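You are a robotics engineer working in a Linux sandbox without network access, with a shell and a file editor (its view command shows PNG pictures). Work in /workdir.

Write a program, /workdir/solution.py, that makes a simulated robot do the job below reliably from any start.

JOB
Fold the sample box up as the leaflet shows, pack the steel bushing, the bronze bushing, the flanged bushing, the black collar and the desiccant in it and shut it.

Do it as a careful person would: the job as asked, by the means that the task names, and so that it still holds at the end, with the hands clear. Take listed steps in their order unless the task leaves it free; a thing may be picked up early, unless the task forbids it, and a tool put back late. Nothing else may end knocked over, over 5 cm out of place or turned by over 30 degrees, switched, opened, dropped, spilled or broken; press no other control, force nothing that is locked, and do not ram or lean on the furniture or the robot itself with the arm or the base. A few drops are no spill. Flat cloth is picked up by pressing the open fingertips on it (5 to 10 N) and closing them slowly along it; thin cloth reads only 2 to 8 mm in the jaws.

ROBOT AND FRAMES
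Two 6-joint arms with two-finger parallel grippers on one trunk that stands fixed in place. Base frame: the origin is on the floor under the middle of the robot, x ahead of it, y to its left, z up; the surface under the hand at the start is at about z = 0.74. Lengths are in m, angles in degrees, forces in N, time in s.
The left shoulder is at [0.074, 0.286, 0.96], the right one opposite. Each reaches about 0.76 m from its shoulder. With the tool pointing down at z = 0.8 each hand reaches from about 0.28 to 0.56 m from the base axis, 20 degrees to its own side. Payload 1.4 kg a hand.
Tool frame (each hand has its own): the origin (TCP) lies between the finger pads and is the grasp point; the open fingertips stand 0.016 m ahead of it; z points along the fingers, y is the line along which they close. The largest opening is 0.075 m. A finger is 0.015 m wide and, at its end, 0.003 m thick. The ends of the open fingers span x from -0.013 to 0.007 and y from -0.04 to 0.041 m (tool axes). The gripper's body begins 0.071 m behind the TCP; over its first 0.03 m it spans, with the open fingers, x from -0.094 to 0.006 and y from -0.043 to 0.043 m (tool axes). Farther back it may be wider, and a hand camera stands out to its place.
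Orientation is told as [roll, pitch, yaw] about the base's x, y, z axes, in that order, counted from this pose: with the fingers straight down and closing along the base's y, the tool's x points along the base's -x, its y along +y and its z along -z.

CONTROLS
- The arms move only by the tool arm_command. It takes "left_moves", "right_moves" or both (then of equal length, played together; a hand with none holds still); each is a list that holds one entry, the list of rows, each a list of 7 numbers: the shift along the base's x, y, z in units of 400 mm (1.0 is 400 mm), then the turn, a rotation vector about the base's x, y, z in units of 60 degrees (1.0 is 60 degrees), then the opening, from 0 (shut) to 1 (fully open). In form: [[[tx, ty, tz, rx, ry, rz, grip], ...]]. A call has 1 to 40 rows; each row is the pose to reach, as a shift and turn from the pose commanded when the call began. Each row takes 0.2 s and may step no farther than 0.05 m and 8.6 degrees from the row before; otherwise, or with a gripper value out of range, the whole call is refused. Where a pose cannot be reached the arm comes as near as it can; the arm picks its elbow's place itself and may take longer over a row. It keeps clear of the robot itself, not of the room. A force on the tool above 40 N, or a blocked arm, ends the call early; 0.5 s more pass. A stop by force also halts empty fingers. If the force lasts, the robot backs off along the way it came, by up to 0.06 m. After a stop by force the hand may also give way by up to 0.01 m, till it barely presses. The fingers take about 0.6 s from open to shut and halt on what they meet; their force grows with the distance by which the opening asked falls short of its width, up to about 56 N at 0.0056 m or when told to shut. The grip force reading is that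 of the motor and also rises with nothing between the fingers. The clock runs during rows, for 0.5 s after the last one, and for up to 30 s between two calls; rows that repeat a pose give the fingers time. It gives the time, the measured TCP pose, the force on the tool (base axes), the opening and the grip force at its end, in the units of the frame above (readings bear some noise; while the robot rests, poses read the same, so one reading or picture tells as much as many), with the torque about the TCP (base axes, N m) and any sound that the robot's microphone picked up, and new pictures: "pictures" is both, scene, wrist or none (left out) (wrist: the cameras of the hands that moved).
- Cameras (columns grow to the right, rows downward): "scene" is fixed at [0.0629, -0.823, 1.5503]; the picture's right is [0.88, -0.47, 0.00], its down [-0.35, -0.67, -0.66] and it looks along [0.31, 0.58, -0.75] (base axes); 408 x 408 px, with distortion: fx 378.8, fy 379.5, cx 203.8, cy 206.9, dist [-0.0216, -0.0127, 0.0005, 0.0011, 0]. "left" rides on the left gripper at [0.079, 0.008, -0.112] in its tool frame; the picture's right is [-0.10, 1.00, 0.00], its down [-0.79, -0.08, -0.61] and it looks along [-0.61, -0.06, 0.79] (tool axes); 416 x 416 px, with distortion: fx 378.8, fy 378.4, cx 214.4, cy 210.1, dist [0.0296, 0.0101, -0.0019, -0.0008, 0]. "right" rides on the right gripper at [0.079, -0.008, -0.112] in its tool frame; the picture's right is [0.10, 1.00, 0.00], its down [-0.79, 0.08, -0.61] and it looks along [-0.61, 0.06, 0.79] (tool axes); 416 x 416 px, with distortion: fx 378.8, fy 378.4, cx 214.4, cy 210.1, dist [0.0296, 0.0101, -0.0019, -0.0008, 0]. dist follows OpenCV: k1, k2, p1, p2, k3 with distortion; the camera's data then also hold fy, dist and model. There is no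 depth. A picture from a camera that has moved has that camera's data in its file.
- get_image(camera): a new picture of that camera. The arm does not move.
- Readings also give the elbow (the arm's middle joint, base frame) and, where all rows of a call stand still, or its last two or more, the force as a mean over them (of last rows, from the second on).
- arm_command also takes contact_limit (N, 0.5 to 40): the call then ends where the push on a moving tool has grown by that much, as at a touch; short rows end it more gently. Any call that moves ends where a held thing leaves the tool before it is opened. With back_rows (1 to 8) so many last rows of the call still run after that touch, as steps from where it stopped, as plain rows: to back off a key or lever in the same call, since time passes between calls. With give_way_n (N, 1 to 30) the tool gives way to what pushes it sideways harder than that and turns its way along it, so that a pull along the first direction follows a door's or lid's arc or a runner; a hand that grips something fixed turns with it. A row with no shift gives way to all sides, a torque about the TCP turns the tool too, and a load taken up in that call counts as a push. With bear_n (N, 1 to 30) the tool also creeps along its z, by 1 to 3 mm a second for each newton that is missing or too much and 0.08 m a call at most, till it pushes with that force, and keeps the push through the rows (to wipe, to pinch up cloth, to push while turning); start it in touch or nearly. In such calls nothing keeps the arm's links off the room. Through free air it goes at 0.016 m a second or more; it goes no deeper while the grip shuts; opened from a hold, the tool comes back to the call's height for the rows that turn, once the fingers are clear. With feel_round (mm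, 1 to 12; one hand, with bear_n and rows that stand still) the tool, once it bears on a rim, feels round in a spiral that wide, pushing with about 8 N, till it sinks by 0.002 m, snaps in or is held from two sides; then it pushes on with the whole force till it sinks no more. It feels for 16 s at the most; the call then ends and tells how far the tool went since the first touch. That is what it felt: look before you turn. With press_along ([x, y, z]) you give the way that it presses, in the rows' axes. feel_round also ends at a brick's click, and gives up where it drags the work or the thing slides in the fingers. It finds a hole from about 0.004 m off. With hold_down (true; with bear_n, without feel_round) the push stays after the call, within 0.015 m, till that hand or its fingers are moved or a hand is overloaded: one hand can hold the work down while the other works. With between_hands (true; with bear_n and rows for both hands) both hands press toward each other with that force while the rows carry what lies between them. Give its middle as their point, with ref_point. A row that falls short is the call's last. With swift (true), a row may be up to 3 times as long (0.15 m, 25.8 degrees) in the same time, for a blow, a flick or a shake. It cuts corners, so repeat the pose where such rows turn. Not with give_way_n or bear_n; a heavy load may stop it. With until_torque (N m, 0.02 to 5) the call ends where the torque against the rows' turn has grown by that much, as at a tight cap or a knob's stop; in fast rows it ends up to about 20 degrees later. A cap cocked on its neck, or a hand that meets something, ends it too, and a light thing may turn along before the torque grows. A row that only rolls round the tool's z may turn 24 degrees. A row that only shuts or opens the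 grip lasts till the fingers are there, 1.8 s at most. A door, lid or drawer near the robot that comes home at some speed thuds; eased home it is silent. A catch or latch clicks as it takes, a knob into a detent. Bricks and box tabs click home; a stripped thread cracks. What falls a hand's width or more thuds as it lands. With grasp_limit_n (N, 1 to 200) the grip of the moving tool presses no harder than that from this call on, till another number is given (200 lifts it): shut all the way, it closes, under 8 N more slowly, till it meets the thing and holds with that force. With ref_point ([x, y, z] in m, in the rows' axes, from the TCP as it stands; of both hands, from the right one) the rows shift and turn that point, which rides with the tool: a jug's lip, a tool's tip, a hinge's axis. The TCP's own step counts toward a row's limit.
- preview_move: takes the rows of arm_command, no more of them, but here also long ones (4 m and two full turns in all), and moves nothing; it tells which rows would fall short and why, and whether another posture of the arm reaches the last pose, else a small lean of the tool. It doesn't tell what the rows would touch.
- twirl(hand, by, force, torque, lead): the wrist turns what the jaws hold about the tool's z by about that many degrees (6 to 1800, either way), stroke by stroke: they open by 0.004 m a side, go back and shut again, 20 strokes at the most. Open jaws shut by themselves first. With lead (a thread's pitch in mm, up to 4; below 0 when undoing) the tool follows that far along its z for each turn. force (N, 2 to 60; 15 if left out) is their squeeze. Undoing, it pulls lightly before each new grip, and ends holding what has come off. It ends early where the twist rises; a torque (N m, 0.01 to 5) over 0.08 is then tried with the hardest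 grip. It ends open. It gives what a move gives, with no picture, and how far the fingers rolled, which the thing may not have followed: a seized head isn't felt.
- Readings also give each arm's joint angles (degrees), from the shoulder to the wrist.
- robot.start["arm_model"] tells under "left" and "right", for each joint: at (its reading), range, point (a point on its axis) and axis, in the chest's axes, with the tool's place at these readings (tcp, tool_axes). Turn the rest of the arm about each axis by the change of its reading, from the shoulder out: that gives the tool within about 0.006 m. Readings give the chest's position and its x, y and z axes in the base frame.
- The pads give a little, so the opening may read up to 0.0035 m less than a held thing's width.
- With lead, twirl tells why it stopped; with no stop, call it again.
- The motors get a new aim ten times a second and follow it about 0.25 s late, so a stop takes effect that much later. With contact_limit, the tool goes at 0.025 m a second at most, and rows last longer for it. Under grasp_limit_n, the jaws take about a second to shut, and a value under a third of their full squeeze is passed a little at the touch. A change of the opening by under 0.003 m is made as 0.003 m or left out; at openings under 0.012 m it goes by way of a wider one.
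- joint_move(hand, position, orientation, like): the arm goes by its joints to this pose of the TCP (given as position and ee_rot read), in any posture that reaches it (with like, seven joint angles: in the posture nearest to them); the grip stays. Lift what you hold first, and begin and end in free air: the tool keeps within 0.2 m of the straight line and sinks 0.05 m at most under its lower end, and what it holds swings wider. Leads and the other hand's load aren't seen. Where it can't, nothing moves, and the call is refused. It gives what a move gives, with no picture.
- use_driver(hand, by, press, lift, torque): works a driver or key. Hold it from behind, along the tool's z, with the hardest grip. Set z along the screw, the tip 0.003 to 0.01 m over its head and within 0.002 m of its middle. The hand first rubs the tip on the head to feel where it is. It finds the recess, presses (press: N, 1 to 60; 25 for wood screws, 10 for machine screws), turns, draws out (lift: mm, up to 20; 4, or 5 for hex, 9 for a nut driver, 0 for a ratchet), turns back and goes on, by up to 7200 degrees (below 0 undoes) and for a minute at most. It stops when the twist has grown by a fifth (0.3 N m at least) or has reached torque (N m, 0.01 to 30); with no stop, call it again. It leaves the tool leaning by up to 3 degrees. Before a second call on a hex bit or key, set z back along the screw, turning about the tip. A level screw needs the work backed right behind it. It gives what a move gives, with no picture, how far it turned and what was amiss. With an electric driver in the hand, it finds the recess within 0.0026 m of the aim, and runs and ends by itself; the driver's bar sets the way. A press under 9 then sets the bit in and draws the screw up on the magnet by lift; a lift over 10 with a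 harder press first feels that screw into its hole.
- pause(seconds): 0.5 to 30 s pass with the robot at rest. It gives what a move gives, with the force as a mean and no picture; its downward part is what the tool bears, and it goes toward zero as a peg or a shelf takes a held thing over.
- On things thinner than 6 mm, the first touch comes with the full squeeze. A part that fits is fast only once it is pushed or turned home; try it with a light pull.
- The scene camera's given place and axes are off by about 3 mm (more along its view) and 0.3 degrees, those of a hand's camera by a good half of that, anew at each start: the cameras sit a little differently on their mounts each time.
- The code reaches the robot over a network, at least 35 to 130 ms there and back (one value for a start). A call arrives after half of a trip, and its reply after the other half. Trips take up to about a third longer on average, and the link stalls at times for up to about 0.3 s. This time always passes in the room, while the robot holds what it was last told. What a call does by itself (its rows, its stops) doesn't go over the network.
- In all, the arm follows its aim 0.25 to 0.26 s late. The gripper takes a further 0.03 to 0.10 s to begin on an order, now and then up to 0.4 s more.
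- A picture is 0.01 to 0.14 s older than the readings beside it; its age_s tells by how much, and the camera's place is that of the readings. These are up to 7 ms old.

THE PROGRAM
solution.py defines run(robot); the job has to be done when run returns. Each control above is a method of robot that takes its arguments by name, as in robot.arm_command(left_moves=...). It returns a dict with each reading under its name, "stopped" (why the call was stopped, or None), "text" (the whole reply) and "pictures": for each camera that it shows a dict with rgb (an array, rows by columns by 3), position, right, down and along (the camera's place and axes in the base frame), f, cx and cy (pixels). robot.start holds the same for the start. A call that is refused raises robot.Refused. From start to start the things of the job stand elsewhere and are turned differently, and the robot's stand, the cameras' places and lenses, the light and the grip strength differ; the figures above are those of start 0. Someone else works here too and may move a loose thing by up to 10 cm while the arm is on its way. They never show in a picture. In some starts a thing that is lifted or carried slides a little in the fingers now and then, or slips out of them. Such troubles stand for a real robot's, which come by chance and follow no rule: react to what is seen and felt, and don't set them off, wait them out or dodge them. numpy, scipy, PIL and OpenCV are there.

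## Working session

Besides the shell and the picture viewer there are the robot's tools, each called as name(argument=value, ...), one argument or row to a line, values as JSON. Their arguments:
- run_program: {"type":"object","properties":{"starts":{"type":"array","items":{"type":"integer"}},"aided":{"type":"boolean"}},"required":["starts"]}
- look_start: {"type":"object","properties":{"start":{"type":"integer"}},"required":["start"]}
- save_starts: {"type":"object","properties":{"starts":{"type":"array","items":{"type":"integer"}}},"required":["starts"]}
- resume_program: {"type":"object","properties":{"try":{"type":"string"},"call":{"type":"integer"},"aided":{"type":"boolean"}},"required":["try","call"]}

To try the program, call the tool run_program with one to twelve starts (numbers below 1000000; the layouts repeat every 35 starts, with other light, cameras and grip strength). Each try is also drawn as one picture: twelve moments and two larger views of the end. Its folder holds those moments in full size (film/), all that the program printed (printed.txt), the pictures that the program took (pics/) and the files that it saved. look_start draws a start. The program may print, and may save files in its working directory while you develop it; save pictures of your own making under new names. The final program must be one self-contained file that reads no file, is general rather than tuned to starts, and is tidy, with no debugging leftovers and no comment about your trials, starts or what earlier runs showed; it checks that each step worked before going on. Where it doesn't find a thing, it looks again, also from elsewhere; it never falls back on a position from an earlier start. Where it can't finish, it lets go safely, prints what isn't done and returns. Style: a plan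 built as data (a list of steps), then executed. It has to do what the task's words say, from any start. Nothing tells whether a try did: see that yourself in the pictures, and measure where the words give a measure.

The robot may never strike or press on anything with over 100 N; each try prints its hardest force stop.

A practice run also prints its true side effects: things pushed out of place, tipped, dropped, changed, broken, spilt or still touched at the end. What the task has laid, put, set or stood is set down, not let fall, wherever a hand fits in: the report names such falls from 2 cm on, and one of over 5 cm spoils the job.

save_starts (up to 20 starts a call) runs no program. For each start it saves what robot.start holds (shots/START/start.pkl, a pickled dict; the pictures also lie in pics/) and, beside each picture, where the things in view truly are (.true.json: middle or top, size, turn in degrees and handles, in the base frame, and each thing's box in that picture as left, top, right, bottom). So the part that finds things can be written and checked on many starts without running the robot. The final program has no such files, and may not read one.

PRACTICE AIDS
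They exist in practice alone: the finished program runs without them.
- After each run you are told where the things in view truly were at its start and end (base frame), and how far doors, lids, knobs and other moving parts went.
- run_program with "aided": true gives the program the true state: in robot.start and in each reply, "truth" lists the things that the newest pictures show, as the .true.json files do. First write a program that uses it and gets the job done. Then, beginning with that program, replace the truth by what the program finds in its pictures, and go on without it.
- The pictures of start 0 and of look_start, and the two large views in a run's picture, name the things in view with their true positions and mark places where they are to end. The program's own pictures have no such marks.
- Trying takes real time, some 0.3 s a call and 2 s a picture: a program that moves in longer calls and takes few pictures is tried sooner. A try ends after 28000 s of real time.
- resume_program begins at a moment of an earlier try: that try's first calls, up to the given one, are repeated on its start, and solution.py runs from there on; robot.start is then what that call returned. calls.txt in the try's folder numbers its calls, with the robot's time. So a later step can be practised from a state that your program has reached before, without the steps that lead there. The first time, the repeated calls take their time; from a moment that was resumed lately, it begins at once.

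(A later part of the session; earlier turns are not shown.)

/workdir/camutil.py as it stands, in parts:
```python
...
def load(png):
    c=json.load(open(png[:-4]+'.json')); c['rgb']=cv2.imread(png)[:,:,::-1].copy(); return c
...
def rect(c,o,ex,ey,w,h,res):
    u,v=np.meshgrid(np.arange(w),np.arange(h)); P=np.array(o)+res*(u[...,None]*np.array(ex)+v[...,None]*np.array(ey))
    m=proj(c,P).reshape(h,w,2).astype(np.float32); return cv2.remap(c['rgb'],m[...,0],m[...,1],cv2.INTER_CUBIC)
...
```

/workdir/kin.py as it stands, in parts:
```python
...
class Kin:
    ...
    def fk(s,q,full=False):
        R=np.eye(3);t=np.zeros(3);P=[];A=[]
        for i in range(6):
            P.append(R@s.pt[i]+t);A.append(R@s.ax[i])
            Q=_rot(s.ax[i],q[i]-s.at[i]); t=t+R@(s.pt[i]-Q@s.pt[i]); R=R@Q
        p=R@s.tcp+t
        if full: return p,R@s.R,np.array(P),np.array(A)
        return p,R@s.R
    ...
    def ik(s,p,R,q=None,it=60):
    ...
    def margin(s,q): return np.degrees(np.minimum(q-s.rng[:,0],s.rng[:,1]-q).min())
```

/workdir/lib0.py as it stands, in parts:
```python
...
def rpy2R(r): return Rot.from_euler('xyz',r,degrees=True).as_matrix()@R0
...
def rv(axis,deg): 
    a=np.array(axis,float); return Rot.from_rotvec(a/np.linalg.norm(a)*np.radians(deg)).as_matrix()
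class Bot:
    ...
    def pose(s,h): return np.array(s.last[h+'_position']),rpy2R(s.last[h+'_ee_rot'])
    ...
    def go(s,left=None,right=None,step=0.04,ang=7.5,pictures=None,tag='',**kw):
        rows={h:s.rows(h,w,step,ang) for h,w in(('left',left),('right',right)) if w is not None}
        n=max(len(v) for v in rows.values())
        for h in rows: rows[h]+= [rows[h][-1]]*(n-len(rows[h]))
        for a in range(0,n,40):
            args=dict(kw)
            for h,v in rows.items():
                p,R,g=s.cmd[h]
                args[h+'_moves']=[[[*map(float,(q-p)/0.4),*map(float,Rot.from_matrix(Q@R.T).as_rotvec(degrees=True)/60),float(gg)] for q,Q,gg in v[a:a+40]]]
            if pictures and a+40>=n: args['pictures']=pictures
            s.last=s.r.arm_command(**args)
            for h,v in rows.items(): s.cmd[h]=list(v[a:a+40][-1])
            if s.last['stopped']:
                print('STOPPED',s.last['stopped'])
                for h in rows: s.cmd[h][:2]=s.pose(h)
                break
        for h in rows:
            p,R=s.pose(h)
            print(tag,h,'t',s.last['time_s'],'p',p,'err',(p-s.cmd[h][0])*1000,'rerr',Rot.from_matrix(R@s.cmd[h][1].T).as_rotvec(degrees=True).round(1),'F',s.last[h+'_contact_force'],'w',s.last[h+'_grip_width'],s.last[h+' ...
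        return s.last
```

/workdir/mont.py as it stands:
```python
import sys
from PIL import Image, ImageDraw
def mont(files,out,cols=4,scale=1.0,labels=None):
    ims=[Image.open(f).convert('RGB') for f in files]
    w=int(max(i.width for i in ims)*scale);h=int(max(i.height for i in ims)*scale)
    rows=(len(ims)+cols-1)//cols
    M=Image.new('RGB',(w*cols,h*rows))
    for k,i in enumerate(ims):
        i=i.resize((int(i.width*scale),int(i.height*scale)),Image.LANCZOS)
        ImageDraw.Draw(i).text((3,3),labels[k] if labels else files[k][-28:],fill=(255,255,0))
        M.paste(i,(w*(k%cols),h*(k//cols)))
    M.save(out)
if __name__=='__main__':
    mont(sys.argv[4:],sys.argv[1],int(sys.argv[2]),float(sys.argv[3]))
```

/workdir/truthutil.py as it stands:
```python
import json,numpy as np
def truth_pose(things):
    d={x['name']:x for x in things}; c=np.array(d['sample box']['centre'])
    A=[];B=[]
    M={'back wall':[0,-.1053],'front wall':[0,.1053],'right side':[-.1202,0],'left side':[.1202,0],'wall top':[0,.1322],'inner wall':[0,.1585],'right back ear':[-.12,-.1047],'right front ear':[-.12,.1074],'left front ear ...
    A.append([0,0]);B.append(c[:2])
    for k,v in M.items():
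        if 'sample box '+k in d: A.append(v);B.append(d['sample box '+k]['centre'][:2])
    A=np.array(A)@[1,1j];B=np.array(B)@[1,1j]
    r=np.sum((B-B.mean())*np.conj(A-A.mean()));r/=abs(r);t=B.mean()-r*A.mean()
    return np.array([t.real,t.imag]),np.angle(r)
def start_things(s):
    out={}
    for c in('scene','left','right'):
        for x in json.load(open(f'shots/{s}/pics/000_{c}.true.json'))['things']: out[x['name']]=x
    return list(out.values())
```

View /workdir/v/a.png

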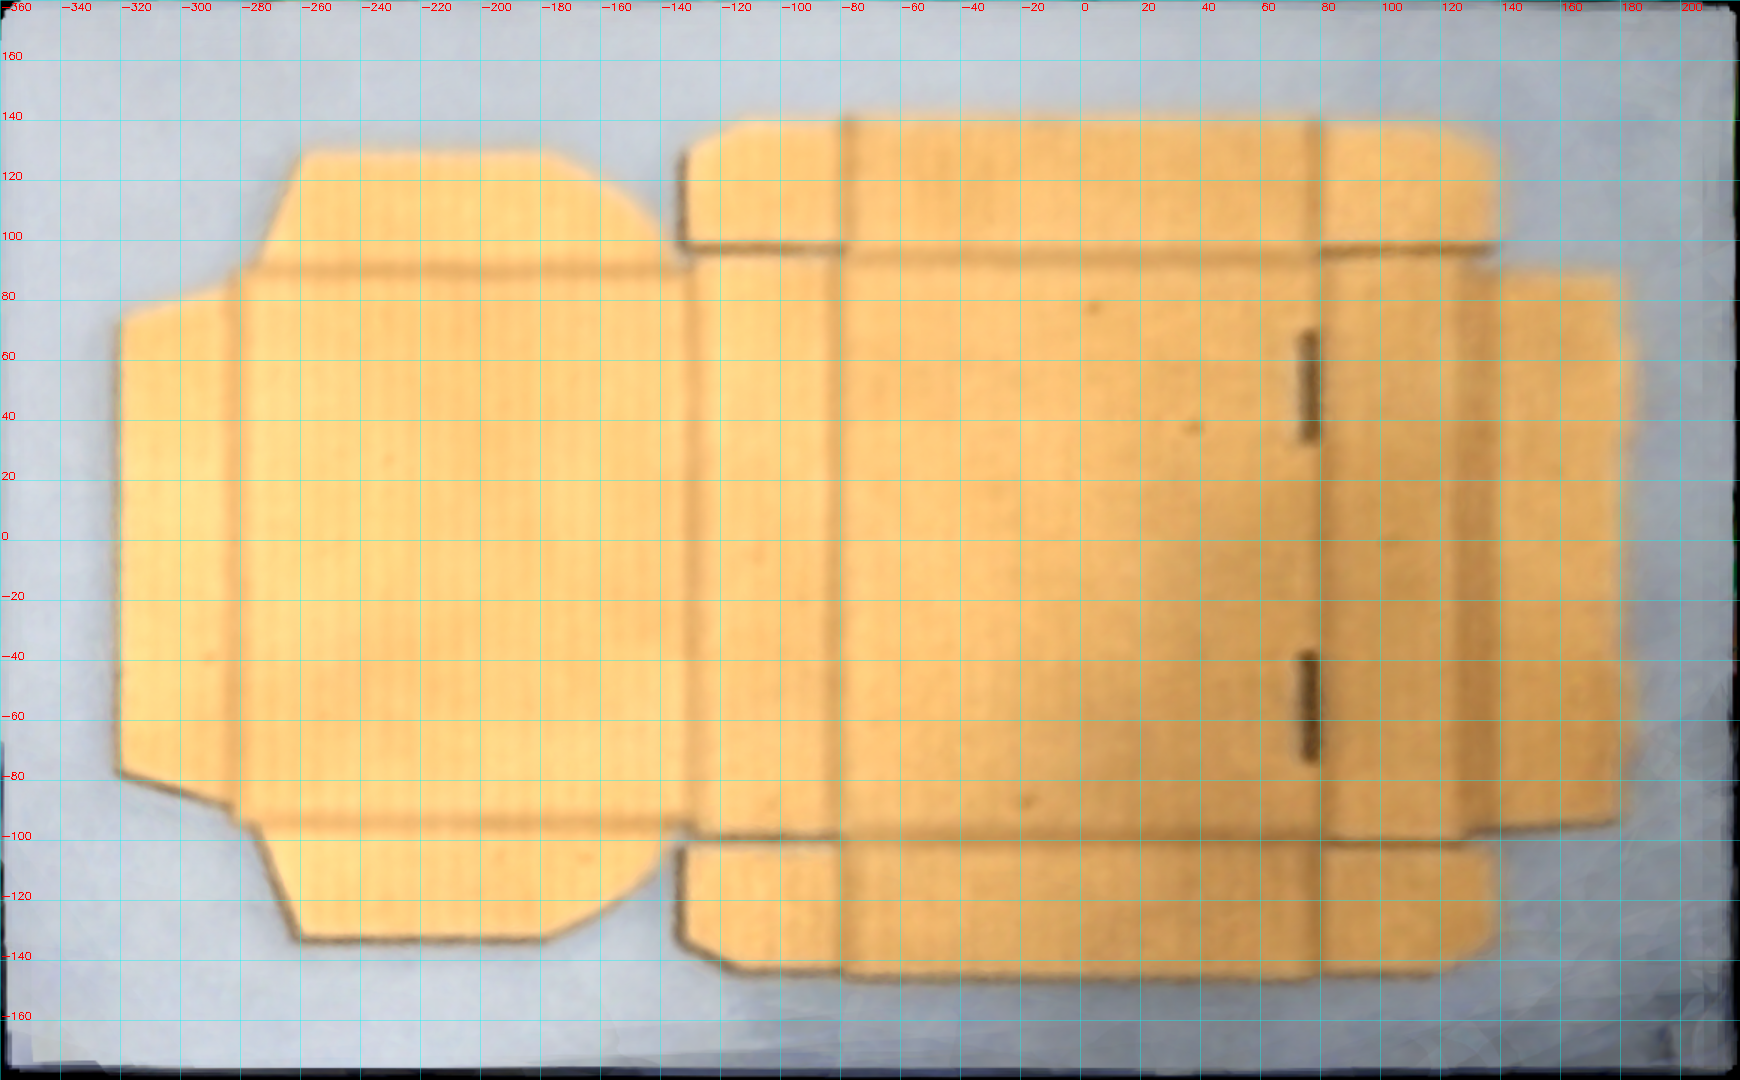

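```bash
cd /workdir
python3 - <<'E'
from camutil import *
from truthutil import *
ims=[]
for s in range(35):
    c=load(f'shots/{s}/pics/000_scene.png')
    im=rect(c,[0.95,0.5,0.74],[0,-1,0],[-1,0,0],312,225,0.004)
    im=np.clip(im*(130/np.median(im[im>0])),0,255).astype(np.uint8)
    f=lambda x,y:(int((0.5-y)/0.004),int((0.95-x)/0.004))
    for y in(0.3,-0.3): cv2.circle(im,f(0.06,y),120,(255,255,0),1)
    cv2.line(im,f(0.3,0.5),f(0.3,-0.75),(0,255,255));cv2.line(im,f(0,0),f(1,0),(0,255,255));cv2.line(im,f(0.6,0.5),f(0.6,-0.75),(0,255,255))
    cv2.putText(im,str(s),(3,15),0,0.5,(255,0,0),2)
    ims.append(im)
ims.append(ims[0]*0)
cv2.imwrite('v/a.png',np.vstack([np.hstack(ims[i:i+6]) for i in range(0,36,6)])[:,:,::-1])
E
```

```text
(no output)
```

View /workdir/v/a.png

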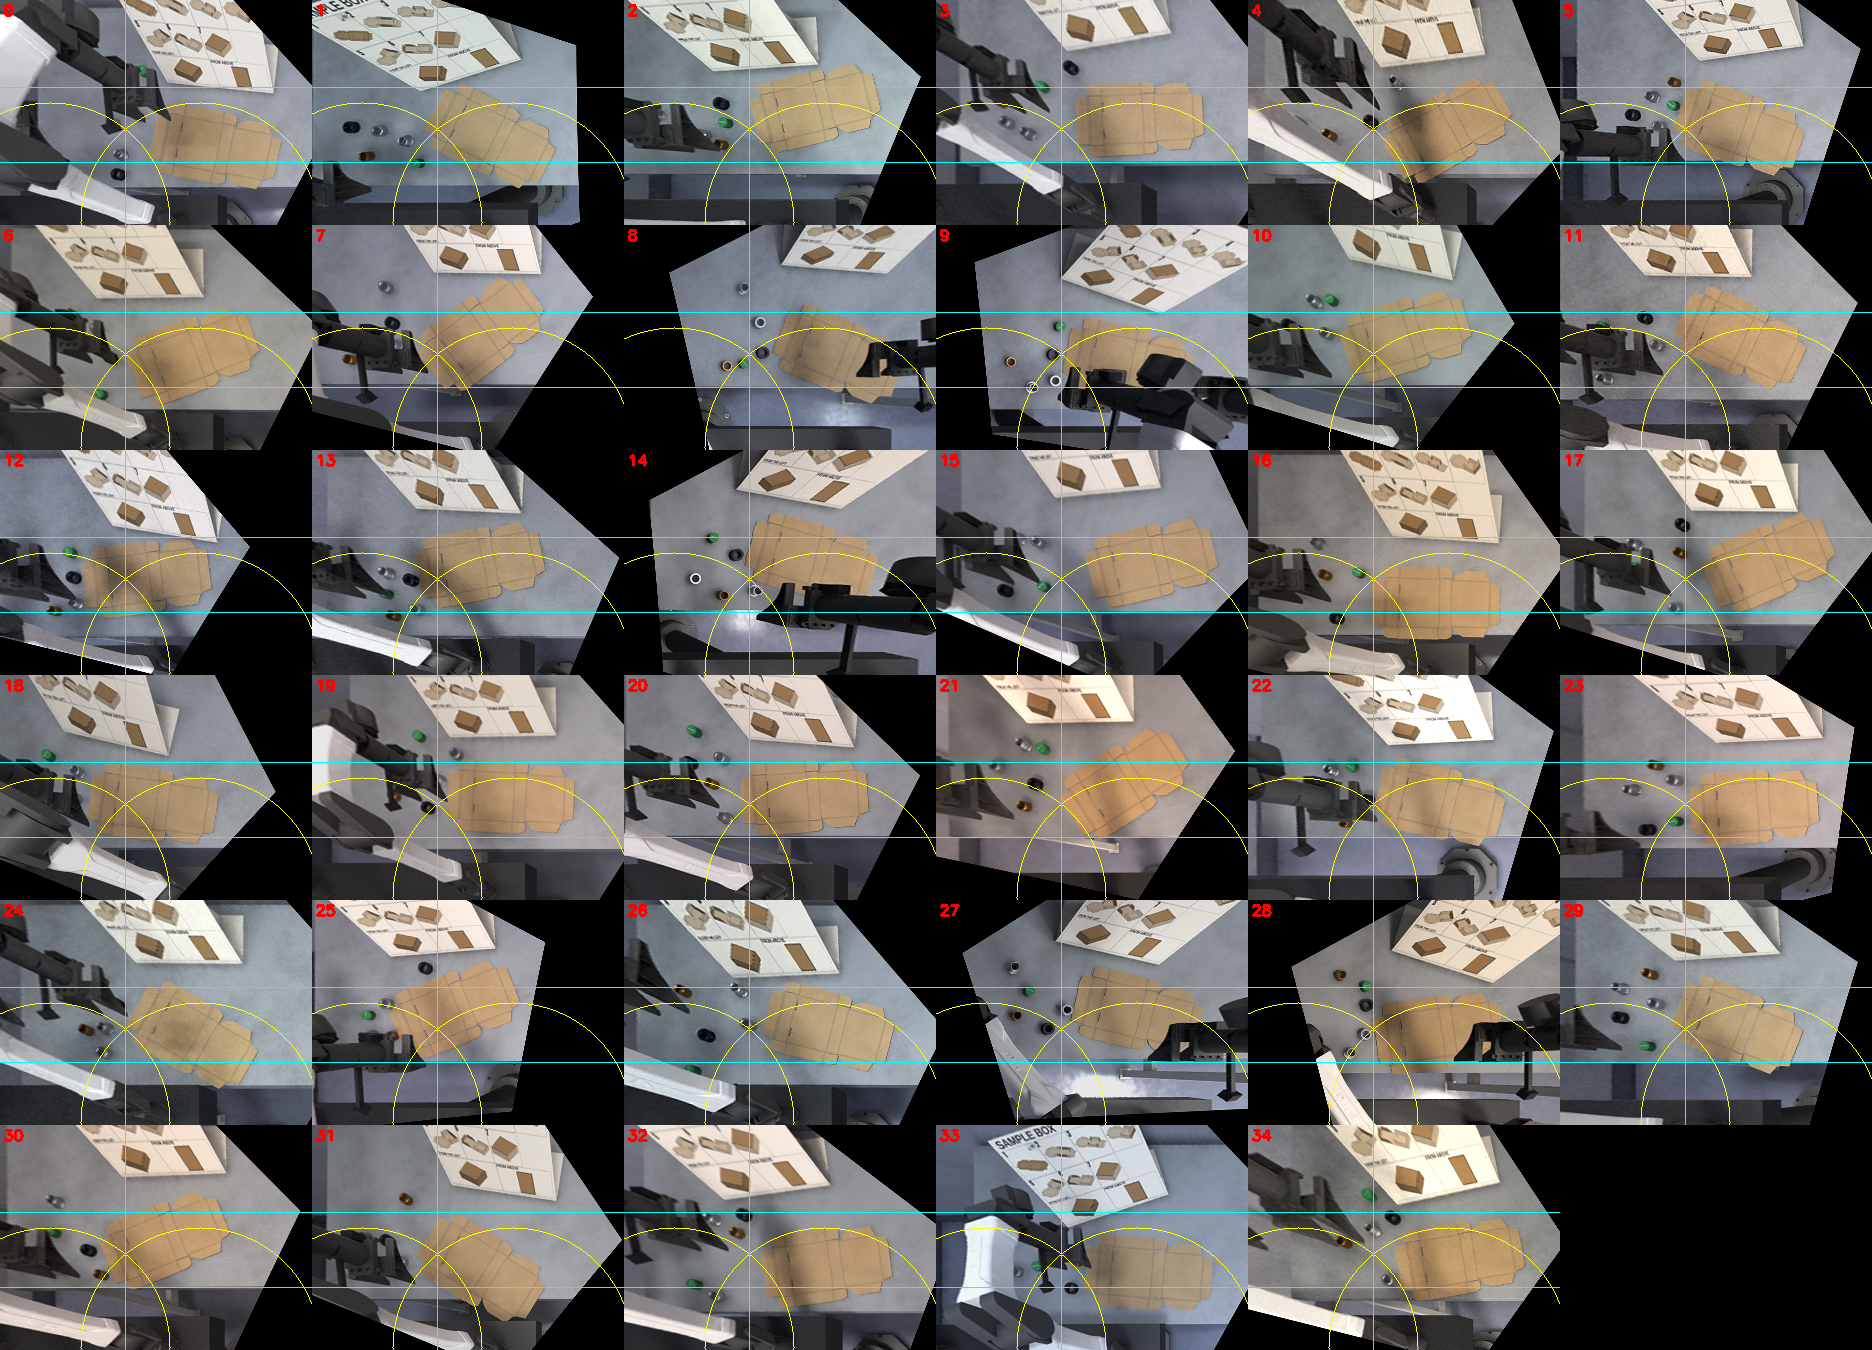

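```bash
cd /workdir
cat >> lib0.py <<'E'
def truth_pose(things):
    d={x['name']:x for x in things}; c=np.array(d['sample box']['centre'])
    M={'back wall':[0,-.0816],'front wall':[0,.0816],'right side':[-.0965,0],'left side':[.0965,0]}
    A=[[0,0]];B=[c[:2]]
    for k,v in M.items():
        if 'sample box '+k in d: A.append(v);B.append(d['sample box '+k]['pivot'][:2])
    A=np.array(A)@[1,1j];B=np.array(B)@[1,1j]
    r=np.sum((B-B.mean())*np.conj(A-A.mean()));r/=abs(r);t=B.mean()-r*A.mean()
    return np.array([t.real,t.imag,0.74]),rv([0,0,1],np.degrees(np.angle(r)))
def angles(r):
    t=r.get('truth') or []
    b=[x for x in t if x['name']=='sample box']
    return (str(b[0]['centre'])+str(b[0]['yaw'])+' tilt '+str(b[0]['tilt']) if b else '')+' '+' '.join(''.join(w[0] for w in x['name'].split()[2:])+'=%g'%x['now'] for x in t if 'now' in x and abs(x['now'])>0.4)
E
cat > exp1.py <<'E'
def run(robot):
    b=Bot(robot)
    o,B=truth_pose(robot.start['truth']); print(o,B)
    W=lambda x,y,z:o+B@np.array([x,y,z])/1000
    RL=rv([0,0,1],-50)@rpy2R([0,-35,0])
    RR=B@rv([0,1,0],-25)@rpy2R([0,0,90])
    b.go(left=[(W(30,50,120),RL,0),(W(30,50,40),RL,0)],right=[(W(-175,-20,120),RR,0),(W(-175,-20,40),RR,0)],pictures='both')
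    r=b.go(left=[(W(30,50,5),RL,0)],contact_limit=4); print(r['text'])
    r=b.go(left=[(None,None)]*8,bear_n=8,hold_down=True,press_along=[0,0,-1]); print(r['text'])
    r=b.go(right=[(W(-175,-20,0),RR,0)],contact_limit=3,pictures='both');print(angles(r))
    p,R=b.pose('right'); z=(p[2]-0.74)*1000; print('touch z',z)
    tip=lambda x,y,zz:W(x,y,zz)-RR[:,2]*0.016+[0,0,z/1000+0.016*RR[2,2]]
    b.go(right=[(tip(-150,-20,-3),RR)],step=0.005);
    r=b.go(right=[(tip(-136,-20,-3),RR)],step=0.003,pictures='both');print(angles(r))
    for a0,a1 in((0,20),(20,45),(45,70),(70,90)):
        r=b.go(right=[(tip(-96.5-38*np.cos(a),-20,38*np.sin(a)),RR) for a in np.radians(np.linspace(a0,a1,6)[1:])],pictures='both');print(angles(r))
    for x in(-80,-65,-50):
        r=b.go(right=[(tip(x,-20,30),RR)],step=0.005,pictures='scene');print(angles(r))
        r=b.go(right=[(tip(-150,-20,30),RR)],step=0.01,pictures='scene');print('released',angles(r))
    r=robot.pause(seconds=10);print(angles(r))
    r=robot.get_image(camera='scene');print(angles(r))
E
cat lib0.py exp1.py > solution.py
```

```text
(no output)
```

run_program(
  starts=[18],
  aided=true,
)

```text
start 18: the program ran to its end; ended at 46 s after 18 calls; force stops 0; side effects: ship box is still touched; picture: runs/007_start18/film.png
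truly, at the start (base frame, m): sample box middle [0.44, -0.05, 0.741], turned 172.0 degrees; steel bushing middle [0.452, 0.182, 0.75], turned -140.0 degrees; sample box inside top [0.439, -0.052, 0.743], turned 172.0 degrees; bronze bushing middle [0.378, 0.263, 0.75], turned -98.0 degrees; flanged bushing middle [0.555, 0.176, 0.75], turned 108.0 degrees; black collar middle [0.534, 0.37, 0.748], turned 83.0 degrees; desiccant middle [0.618, 0.286, 0.75], turned -32.0 degrees; sample box right side middle [0.321, -0.034, 0.741], turned to 0.0 degrees (shut 90.0, open 0.0); sample box right front ear middle [0.336, 0.073, 0.741], turned to -0.0 degrees (shut 90.0, open 0.0); sample box right back ear middle [0.306, -0.137, 0.741], turned to 0.0 degrees (shut 90.0, open 0.0); sample box inner wall middle [0.461, 0.107, 0.741], turned to 0.0 degrees (shut 90.0, open 0.0); sample box front wall middle [0.454, 0.054, 0.741], turned to -0.0 degrees (shut 90.0, open 0.0); sample box wall top middle [0.458, 0.081, 0.741], turned to -0.0 degrees (shut 90.0, open 0.0); sample box back wall middle [0.425, -0.154, 0.741], turned to -0.0 degrees (shut 90.0, open 0.0); sample box right lid wing middle [0.302, -0.241, 0.741], turned to 0.0 degrees (shut 90.0, open 0.0); sample box lid middle [0.411, -0.253, 0.741], turned to 0.0 degrees (shut 90.0, open 0.0)
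truly, at the end (base frame, m): sample box middle [0.45, -0.059, 0.741], turned 171.0 degrees; steel bushing middle [0.452, 0.182, 0.75], turned -140.0 degrees; sample box inside top [0.45, -0.061, 0.743], turned 171.0 degrees; bronze bushing middle [0.378, 0.263, 0.75], turned -98.0 degrees; sample box front wall middle [0.467, 0.045, 0.741], turned to 0.0 degrees (shut 90.0, open 0.0); sample box wall top middle [0.471, 0.071, 0.742], turned to -0.0 degrees (shut 90.0, open 0.0); sample box left side middle [0.569, -0.078, 0.741], turned to 0.0 degrees (shut 90.0, open 0.0); sample box right side middle [0.331, -0.04, 0.742], turned to 0.0 degrees (shut 90.0, open 0.0); sample box left front ear middle [0.585, 0.028, 0.742], turned to 0.0 degrees (shut 90.0, open 0.0); sample box inner wall middle [0.475, 0.097, 0.742], turned to -0.0 degrees (shut 90.0, open 0.0); sample box right back ear middle [0.315, -0.144, 0.742], turned to 0.0 degrees (shut 90.0, open 0.0); sample box back wall middle [0.433, -0.163, 0.741], turned to 0.0 degrees (shut 90.0, open 0.0); sample box right front ear middle [0.348, 0.066, 0.742], turned to 0.0 degrees (shut 90.0, open 0.0); sample box left back ear middle [0.552, -0.181, 0.742], turned to 0.0 degrees (shut 90.0, open 0.0); sample box right lid wing middle [0.309, -0.248, 0.742], turned to 0.0 degrees (shut 90.0, open 0.0); sample box lid middle [0.418, -0.262, 0.742], turned to -0.0 degrees (shut 90.0, open 0.0)
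truly, parts that move: sample box right side turns from 90 (shut) to 0 (open) degrees: 0 at the start, 0 to 0 on the way, 0 at the end; sample box right front ear turns from 90 (shut) to 0 (open) degrees: -0 at the start, -0 to -0 on the way, 0 at the end; sample box right back ear turns from 90 (shut) to 0 (open) degrees: 0 at the start, 0 to 0 on the way, 0 at the end; sample box inner wall turns from 90 (shut) to 0 (open) degrees: 0 at the start, 0 to 0 on the way, -0 at the end; sample box front wall turns from 90 (shut) to 0 (open) degrees: -0 at the start, -0 to -0 on the way, 0 at the end; sample box wall top turns from 90 (shut) to 0 (open) degrees: -0 at the start, -0 to -0 on the way, -0 at the end; sample box back wall turns from 90 (shut) to 0 (open) degrees: -0 at the start, -0 to -0 on the way, 0 at the end; sample box right lid wing turns from 90 (shut) to 0 (open) degrees: 0 at the start, 0 to 0 on the way, 0 at the end
99999983
 right t 11.0 p [ 0.2759 -0.0507  0.759 ] err [-5.7214 -2.5176  2.7   ] rerr [-0.2  0.4 -0.1] F [-2.2, -2.0, 1.5] w 0.0 [63.1, 34.3, 0.0, 119.9, 17.6, 113.3, -20.5]
 right t 12.6 p [ 0.2907 -0.0527  0.7607] err [-4.7864 -2.5781  4.4   ] rerr [-0.4  0.1 -0.1] F [-2.6, -2.7, 1.8] w 0.0 [61.0, 34.8, 0.0, 118.8, 17.3, 113.4, -22.9]
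[0.449, -0.058, 0.741]171.0 tilt 0 
 right t 14.2 p [ 0.2939 -0.0548  0.7637] err [-5.3415 -4.1528 -8.5968] rerr [-1.2  0.4 -0. ] F [-1.3, -0.8, -2.1] w 0.0 [60.3, 34.7, 0.0, 118.0, 18.7, 113.4, -23.7]
[0.449, -0.058, 0.741]171.0 tilt 0 
 right t 15.7 p [ 0.303  -0.0561  0.7763] err [-4.9945 -4.2284 -9.8701] rerr [-1.4  0.3 -0.1] F [-0.1, 0.9, -2.8] w 0.0 [59.0, 33.2, 0.0, 116.7, 21.1, 113.3, -25.0]
[0.449, -0.058, 0.741]171.0 tilt 0 
 right t 17.3 p [ 0.3165 -0.0575  0.785 ] err [ -5.234   -3.7065 -10.0083] rerr [-1.4  0.4 -0.1] F [-0.9, 0.3, -3.4] w 0.0 [57.1, 32.6, 0.0, 114.9, 22.7, 112.9, -27.1]
[0.449, -0.058, 0.741]171.0 tilt 0 
 right t 18.8 p [ 0.33   -0.0583  0.7896] err [-4.6055 -2.706  -7.7   ] rerr [-1.   0.2 -0.1] F [-1.6, -0.5, -2.1] w 0.0 [55.1, 32.6, 0.0, 113.5, 23.0, 112.5, -29.1]
[0.449, -0.058, 0.741]171.0 tilt 0 
 right t 19.8 p [ 0.3346 -0.0588  0.7911] err [-16.3464  -0.9202   1.8   ] rerr [-0.9  0.2 -0.1] F [-1.2, -1.3, -0.3] w 0.0 [54.5, 32.6, 0.0, 113.1, 23.0, 112.4, -29.9]
[0.449, -0.058, 0.741]171.0 tilt 0 
 right t 22.0 p [ 0.2709 -0.0442  0.7888] err [-10.7214   3.9824  -0.5   ] rerr [-0.   1.2  0.6] F [1.7, 3.1, -2.8] w 0.0 [64.1, 29.8, 0.0, 117.8, 24.5, 112.6, -20.1]
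released [0.449, -0.059, 0.741]171.0 tilt 0 
 right t 25.5 p [ 0.3342 -0.0595  0.7991] err [-31.6018   0.4578   9.8   ] rerr [-0.6 -0.  -0.1] F [-3.0, -2.9, 0.7] w 0.0 [54.5, 31.2, 0.0, 113.2, 24.0, 112.4, -29.9]
[0.449, -0.059, 0.741]171.0 tilt 0 
 right t 27.9 p [ 0.2559 -0.0415  0.7887] err [-25.7214   6.6824  -0.6   ] rerr [-0.1  1.1  0.6] F [2.8, 3.3, -2.5] w 0.0 [66.6, 29.4, 0.0, 118.5, 25.3, 112.9, -17.4]
released [0.45, -0.059, 0.741]171.0 tilt 0 
 right t 32.3 p [ 0.3341 -0.0597  0.7994] err [-46.5571   2.3358  10.1   ] rerr [-0.6 -0.  -0.1] F [-2.6, -2.8, 2.0] w 0.0 [54.5, 31.1, 0.0, 113.2, 24.0, 112.4, -29.9]
[0.45, -0.059, 0.741]171.0 tilt 0 
 right t 35.0 p [ 0.2413 -0.0401  0.789 ] err [-40.3214   8.0824  -0.3   ] rerr [-0.1  1.2  0.6] F [1.8, 4.1, -2.3] w 0.0 [68.9, 29.0, 0.0, 119.2, 26.2, 113.2, -14.9]
released [0.45, -0.059, 0.741]171.0 tilt 0 
[0.45, -0.059, 0.741]171.0 tilt 0 
[0.45, -0.059, 0.741]171.0 tilt 0
```

```bash
cd /workdir; head -75 runs/007_start18/printed.txt | grep -v -e elbow -e chest -e 'joint ang' -e torque -e grasp_ -e grip_w| cut -c1-260 | head -48; ls runs/007_start18/pics/*.png | xargs -n1 basename | tr '\n' ' '; cd runs/007_start18/pics; python3 /workdir/mont.py /workdir/v/a.png 4 1.1 $(ls *_scene.png | sed -n '3p;4p;8p;9p') $(ls *_right.png | sed -n '2p;3p;4p;6p')
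```

```text
[ 0.4396 -0.0501  0.74  ] [[ 0.9904  0.1385  0.    ]
 [-0.1385  0.9904  0.    ]
 [ 0.      0.      1.    ]]
 left t 3.4 p [ 0.478  -0.0026  0.7874] err [1.7202 2.1303 7.4   ] rerr [ 0.3 -0.2  1. ] F [-0.1, 0.0, 1.1] w 0.0 [34.3, 44.7, 0.0, 92.1, 9.2, 81.9, -12.3]
 right t 3.4 p [ 0.2593 -0.0537  0.7856] err [-4.2591 -8.0442  5.6   ] rerr [-1.3  1.7 -0.8] F [0.3, 1.2, 0.8] w 0.0 [65.1, 29.6, 0.0, 119.4, 25.5, 112.9, -17.6]
 left t 5.3 p [ 0.4819 -0.0055  0.7599] err [ 5.6202 -0.7697 14.9   ] rerr [-0.2 -0.9  1. ] F [0.5, -1.0, 2.0] w 0.0 [34.4, 48.7, 0.0, 92.4, 4.0, 81.9, -12.3]
time_s: 5.3
left_position: [0.4819, -0.0055, 0.7599]
left_ee_rot: [0.7, -35.7, -49.4]
left_contact_force: [0.5, -1.0, 2.0]
right_position: [0.2634, -0.0449, 0.7842]
right_ee_rot: [-24.2, -0.8, 81.4]
right_contact_force: [0.2, -0.3, 2.0]
left joints allow a turn about the tool's z of: [100.0, -130.0]
 left t 7.5 p [ 0.4912 -0.0131  0.7586] err [14.9202 -8.3697 13.6   ] rerr [-2.2 -3.2  0.8] F [-3.6, 1.4, 8.2] w 0.0 [34.4, 49.7, 0.0, 92.5, -0.1, 81.5, -12.3]
time_s: 7.5
left_position: [0.4912, -0.0131, 0.7586]
left_ee_rot: [1.3, -38.7, -50.0]
left_contact_force: [-3.6, 1.4, 8.2]
left_mean force: [-1.57, 1.3, 6.29]
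left_still pressing with: 8
right_position: [0.2633, -0.0449, 0.7841]
right_ee_rot: [-24.2, -0.8, 81.4]
right_contact_force: [0.8, 0.5, 1.0]
right_mean force: [0.68, -0.16, 1.68]
left joints allow a turn about the tool's z of: [100.0, -130.0]
STOPPED stopped in row 2 (right hand): the force on the tool changed by as much as was asked; the commanded pose now lies on the row's line, as far along as the tool got
 right t 9.7 p [ 0.2648 -0.0427  0.7593] err [0. 0. 0.] rerr [0. 0. 0.] F [-1.0, 0.9, 1.6] w 0.0 [65.2, 34.2, 0.0, 119.8, 17.8, 113.3, -17.8]
[0.448, -0.057, 0.741]171.0 tilt 0 
touch z 19.299999999999983
 right t 11.0 p [ 0.2759 -0.0507  0.759 ] err [-5.7214 -2.5176  2.7   ] rerr [-0.2  0.4 -0.1] F [-2.2, -2.0, 1.5] w 0.0 [63.1, 34.3, 0.0, 119.9, 17.6, 113.3, -20.5]
 right t 12.6 p [ 0.2907 -0.0527  0.7607] err [-4.7864 -2.5781  4.4   ] rerr [-0.4  0.1 -0.1] F [-2.6, -2.7, 1.8] w 0.0 [61.0, 34.8, 0.0, 118.8, 17.3, 113.4, -22.9]
[0.449, -0.058, 0.741]171.0 tilt 0 
 right t 14.2 p [ 0.2939 -0.0548  0.7637] err [-5.3415 -4.1528 -8.5968] rerr [-1.2  0.4 -0. ] F [-1.3, -0.8, -2.1] w 0.0 [60.3, 34.7, 0.0, 118.0, 18.7, 113.4, -23.7]
[0.449, -0.058, 0.741]171.0 tilt 0 
 right t 15.7 p [ 0.303  -0.0561  0.7763] err [-4.9945 -4.2284 -9.8701] rerr [-1.4  0.3 -0.1] F [-0.1, 0.9, -2.8] w 0.0 [59.0, 33.2, 0.0, 116.7, 21.1, 113.3, -25.0]
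[0.449, -0.058, 0.741]171.0 tilt 0 
 right t 17.3 p [ 0.3165 -0.0575  0.785 ] err [ -5.234   -3.7065 -10.0083] rerr [-1.4  0.4 -0.1] F [-0.9, 0.3, -3.4] w 0.0 [57.1, 32.6, 0.0, 114.9, 22.7, 112.9, -27.1]
[0.449, -0.058, 0.741]171.0 tilt 0 
 right t 18.8 p [ 0.33   -0.0583  0.7896] err [-4.6055 -2.706  -7.7   ] rerr [-1.   0.2 -0.1] F [-1.6, -0.5, -2.1] w 0.0 [55.1, 32.6, 0.0, 113.5, 23.0, 112.5, -29.1]
[0.449, -0.058, 0.741]171.0 tilt 0 
 right t 19.8 p [ 0.3346 -0.0588  0.7911] err [-16.3464  -0.9202   1.8   ] rerr [-0.9  0.2 -0.1] F [-1.2, -1.3, -0.3] w 0.0 [54.5, 32.6, 0.0, 113.1, 23.0, 112.4, -29.9]
[0.449, -0.058, 0.741]171.0 tilt 0 
 right t 22.0 p [ 0.2709 -0.0442  0.7888] err [-10.7214   3.9824  -0.5   ] rerr [-0.   1.2  0.6] F [1.7, 3.1, -2.8] w 0.0 [64.1, 29.8, 0.0, 117.8, 24.5, 112.6, -20.1]
released [0.449, -0.059, 0.741]171.0 tilt 0 
 right t 25.5 p [ 0.3342 -0.0595  0.7991] err [-31.6018   0.4578   9.8   ] rerr [-0.6 -0.  -0.1] F [-3.0, -2.9, 0.7] w 0.0 [54.5, 31.2, 0.0, 113.2, 24.0, 112.4, -29.9]
[0.449, -0.059, 0.741]171.0 tilt 0 
 right t 27.9 p [ 0.2559 -0.0415  0.7887] err [-25.7214   6.6824  -0.6   ] rerr [-0.1  1.1  0.6] F [2.8, 3.3, -2.5] w 0.0 [66.6, 29.4, 0.0, 118.5, 25.3, 112.9, -17.4]
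000_left.png 000_right.png 000_scene.png 001_left.png 001_right.png 001_scene.png 004_right.png 004_scene.png 006_right.png 006_scene.png 007_right.png 007_scene.png 008_right.png 008_scene.png 009_right.png 009_scene.png 010_right.png 010_scene.png 011_scene.png 012_scene.png 013_scene.png 014_scene.png 015_scene.png 016_scene.png 019_scene.png 
```

View /workdir/v/a.png

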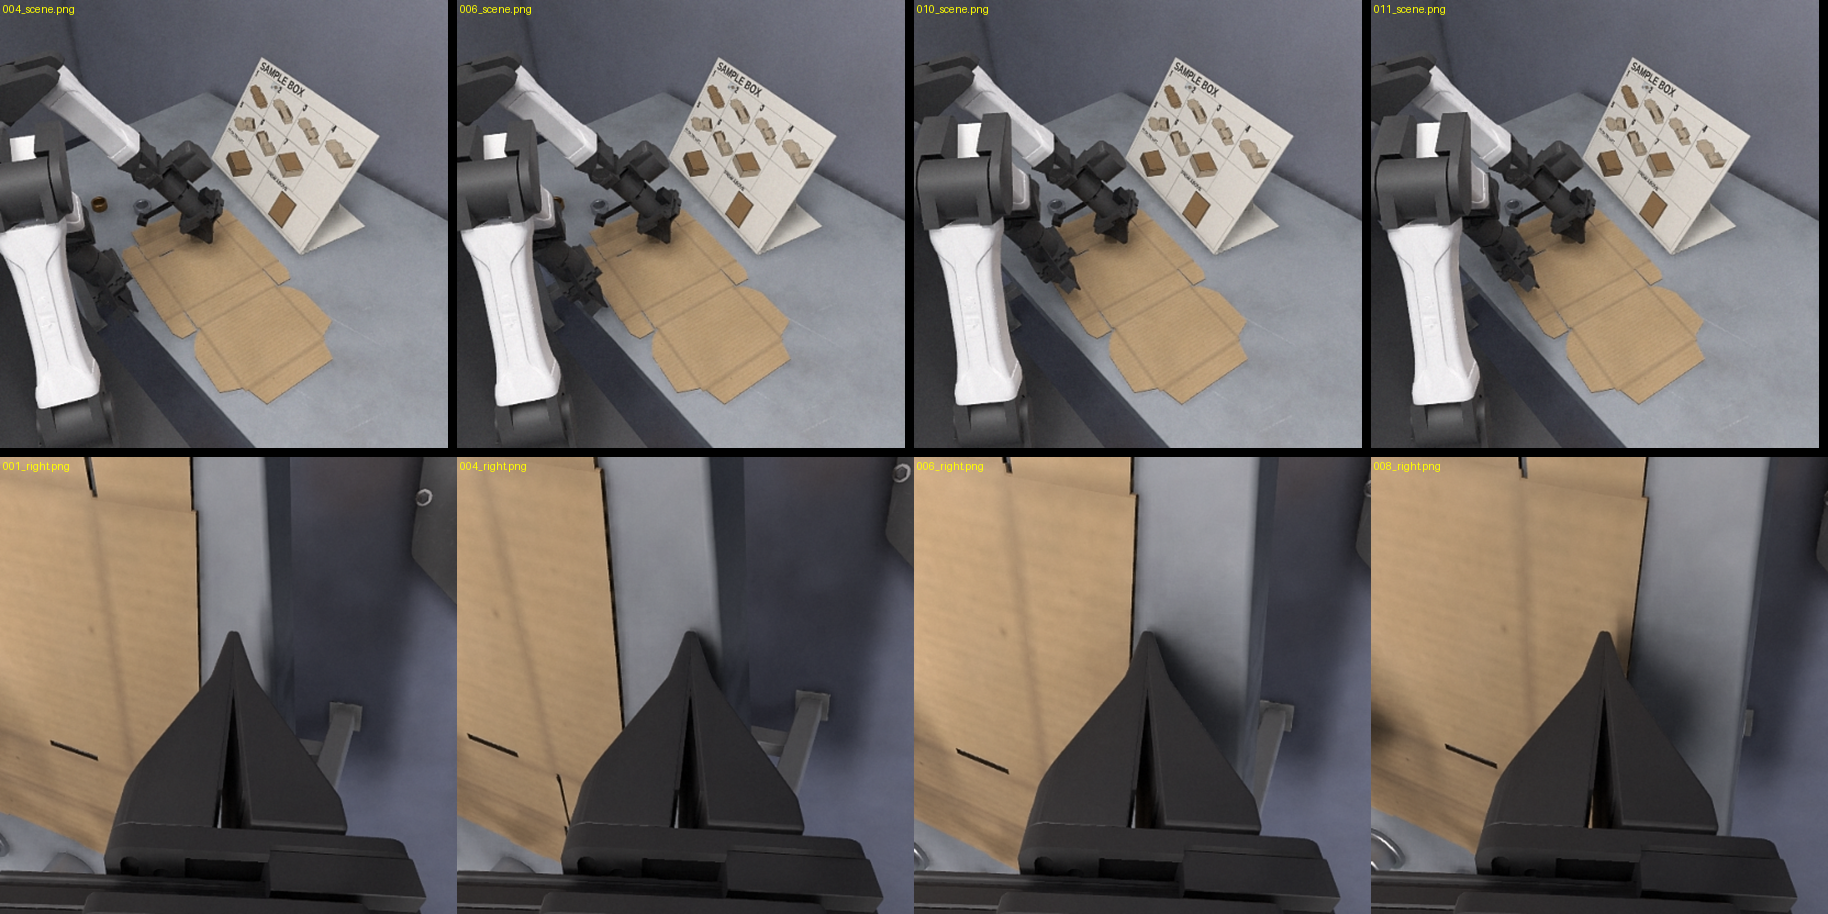

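```bash
cd /workdir; grep -n -i -e 'short' -e reach runs/007_start18/printed.txt | head -3; cat > exp1.py <<'E'
def run(robot):
    b=Bot(robot); log=[robot.start]
    o,B=truth_pose(robot.start['truth'])
    W=lambda x,y,z:o+B@np.array([x,y,z])/1000
    rng=np.random.default_rng(1)
    park={'left':[0.25,0.5,0.95],'right':[0.25,-0.5,0.95]}
    for h in park:
        r=robot.joint_move(hand=h,position=park[h],orientation=[0,0,0]); b.last=r; b.cmd[h]=[np.array(park[h]),rpy2R([0,0,0]),1]
        log.append((h,list(b.cmd[h]),r))
    print(r['text'])
    for h in('right','left'):
        K=Kin(robot.start,h); q=np.radians(np.array(b.last[h+'_joint angles'])[K.IDX]); n=0
        while n<28:
            p=W(rng.uniform(-140,140),rng.uniform(-260,140),rng.uniform(50,120))
            if p[0]>0.53: continue
            t=rng.uniform(0,50);az=rng.uniform(-np.pi,np.pi)
            R=rv([np.cos(az),np.sin(az),0],t)@rpy2R([0,0,rng.uniform(-110,110)])
            q1,e=K.ik(p,R,q)
            if e>1e-4 or K.margin(q1)<8 or np.abs(q1-q).max()>1.5: continue
            cam=p+R@[0.079,0,-0.112]; d=R@[-0.45,0,0.89]; hit=cam+d*(0.74-cam[2])/d[2]; hb=B.T@(hit-o)
            if cam[2]<0.85 or abs(hb[0])>0.14 or not -0.29<hb[1]<0.16: continue
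            m=int(np.abs(q1-q).max()/0.12)+2
            way=[K.fk(q+(q1-q)*k/m) for k in range(1,m+1)]
            if min(w[0][2] for w in way)<0.785 or max(w[0][0] for w in way)>0.55: continue
            g=[1,0,0.5][n%3]
            r=b.go(**{h:[(*w,g) for w in way]+[(None,None)]},pictures='wrist'); log.append((h,list(b.cmd[h]),r)); q=q1;n+=1
            ex=[k for k in r if 'reach' in k or 'short' in k]
            if ex: print(ex,r[ex[0]])
        b.go(**{h:[(b.cmd[h][0]+[0,0,0.06],None)]})
        r=robot.joint_move(hand=h,position=park[h],orientation=[0,0,0]); b.last=r; b.cmd[h]=[np.array(park[h]),rpy2R([0,0,0]),1]
    log.append(('scene',None,robot.get_image(camera='scene')))
    pickle.dump(log,open('log.pkl','wb'))
E
sed -i "s/^        for h in rows:\$/        for h in (rows if s.verbose else []):/; s/s.n=0/s.n=0; s.verbose=False/" lib0.py
cat lib0.py kin.py exp1.py > solution.py
```

```text
(no output)
```

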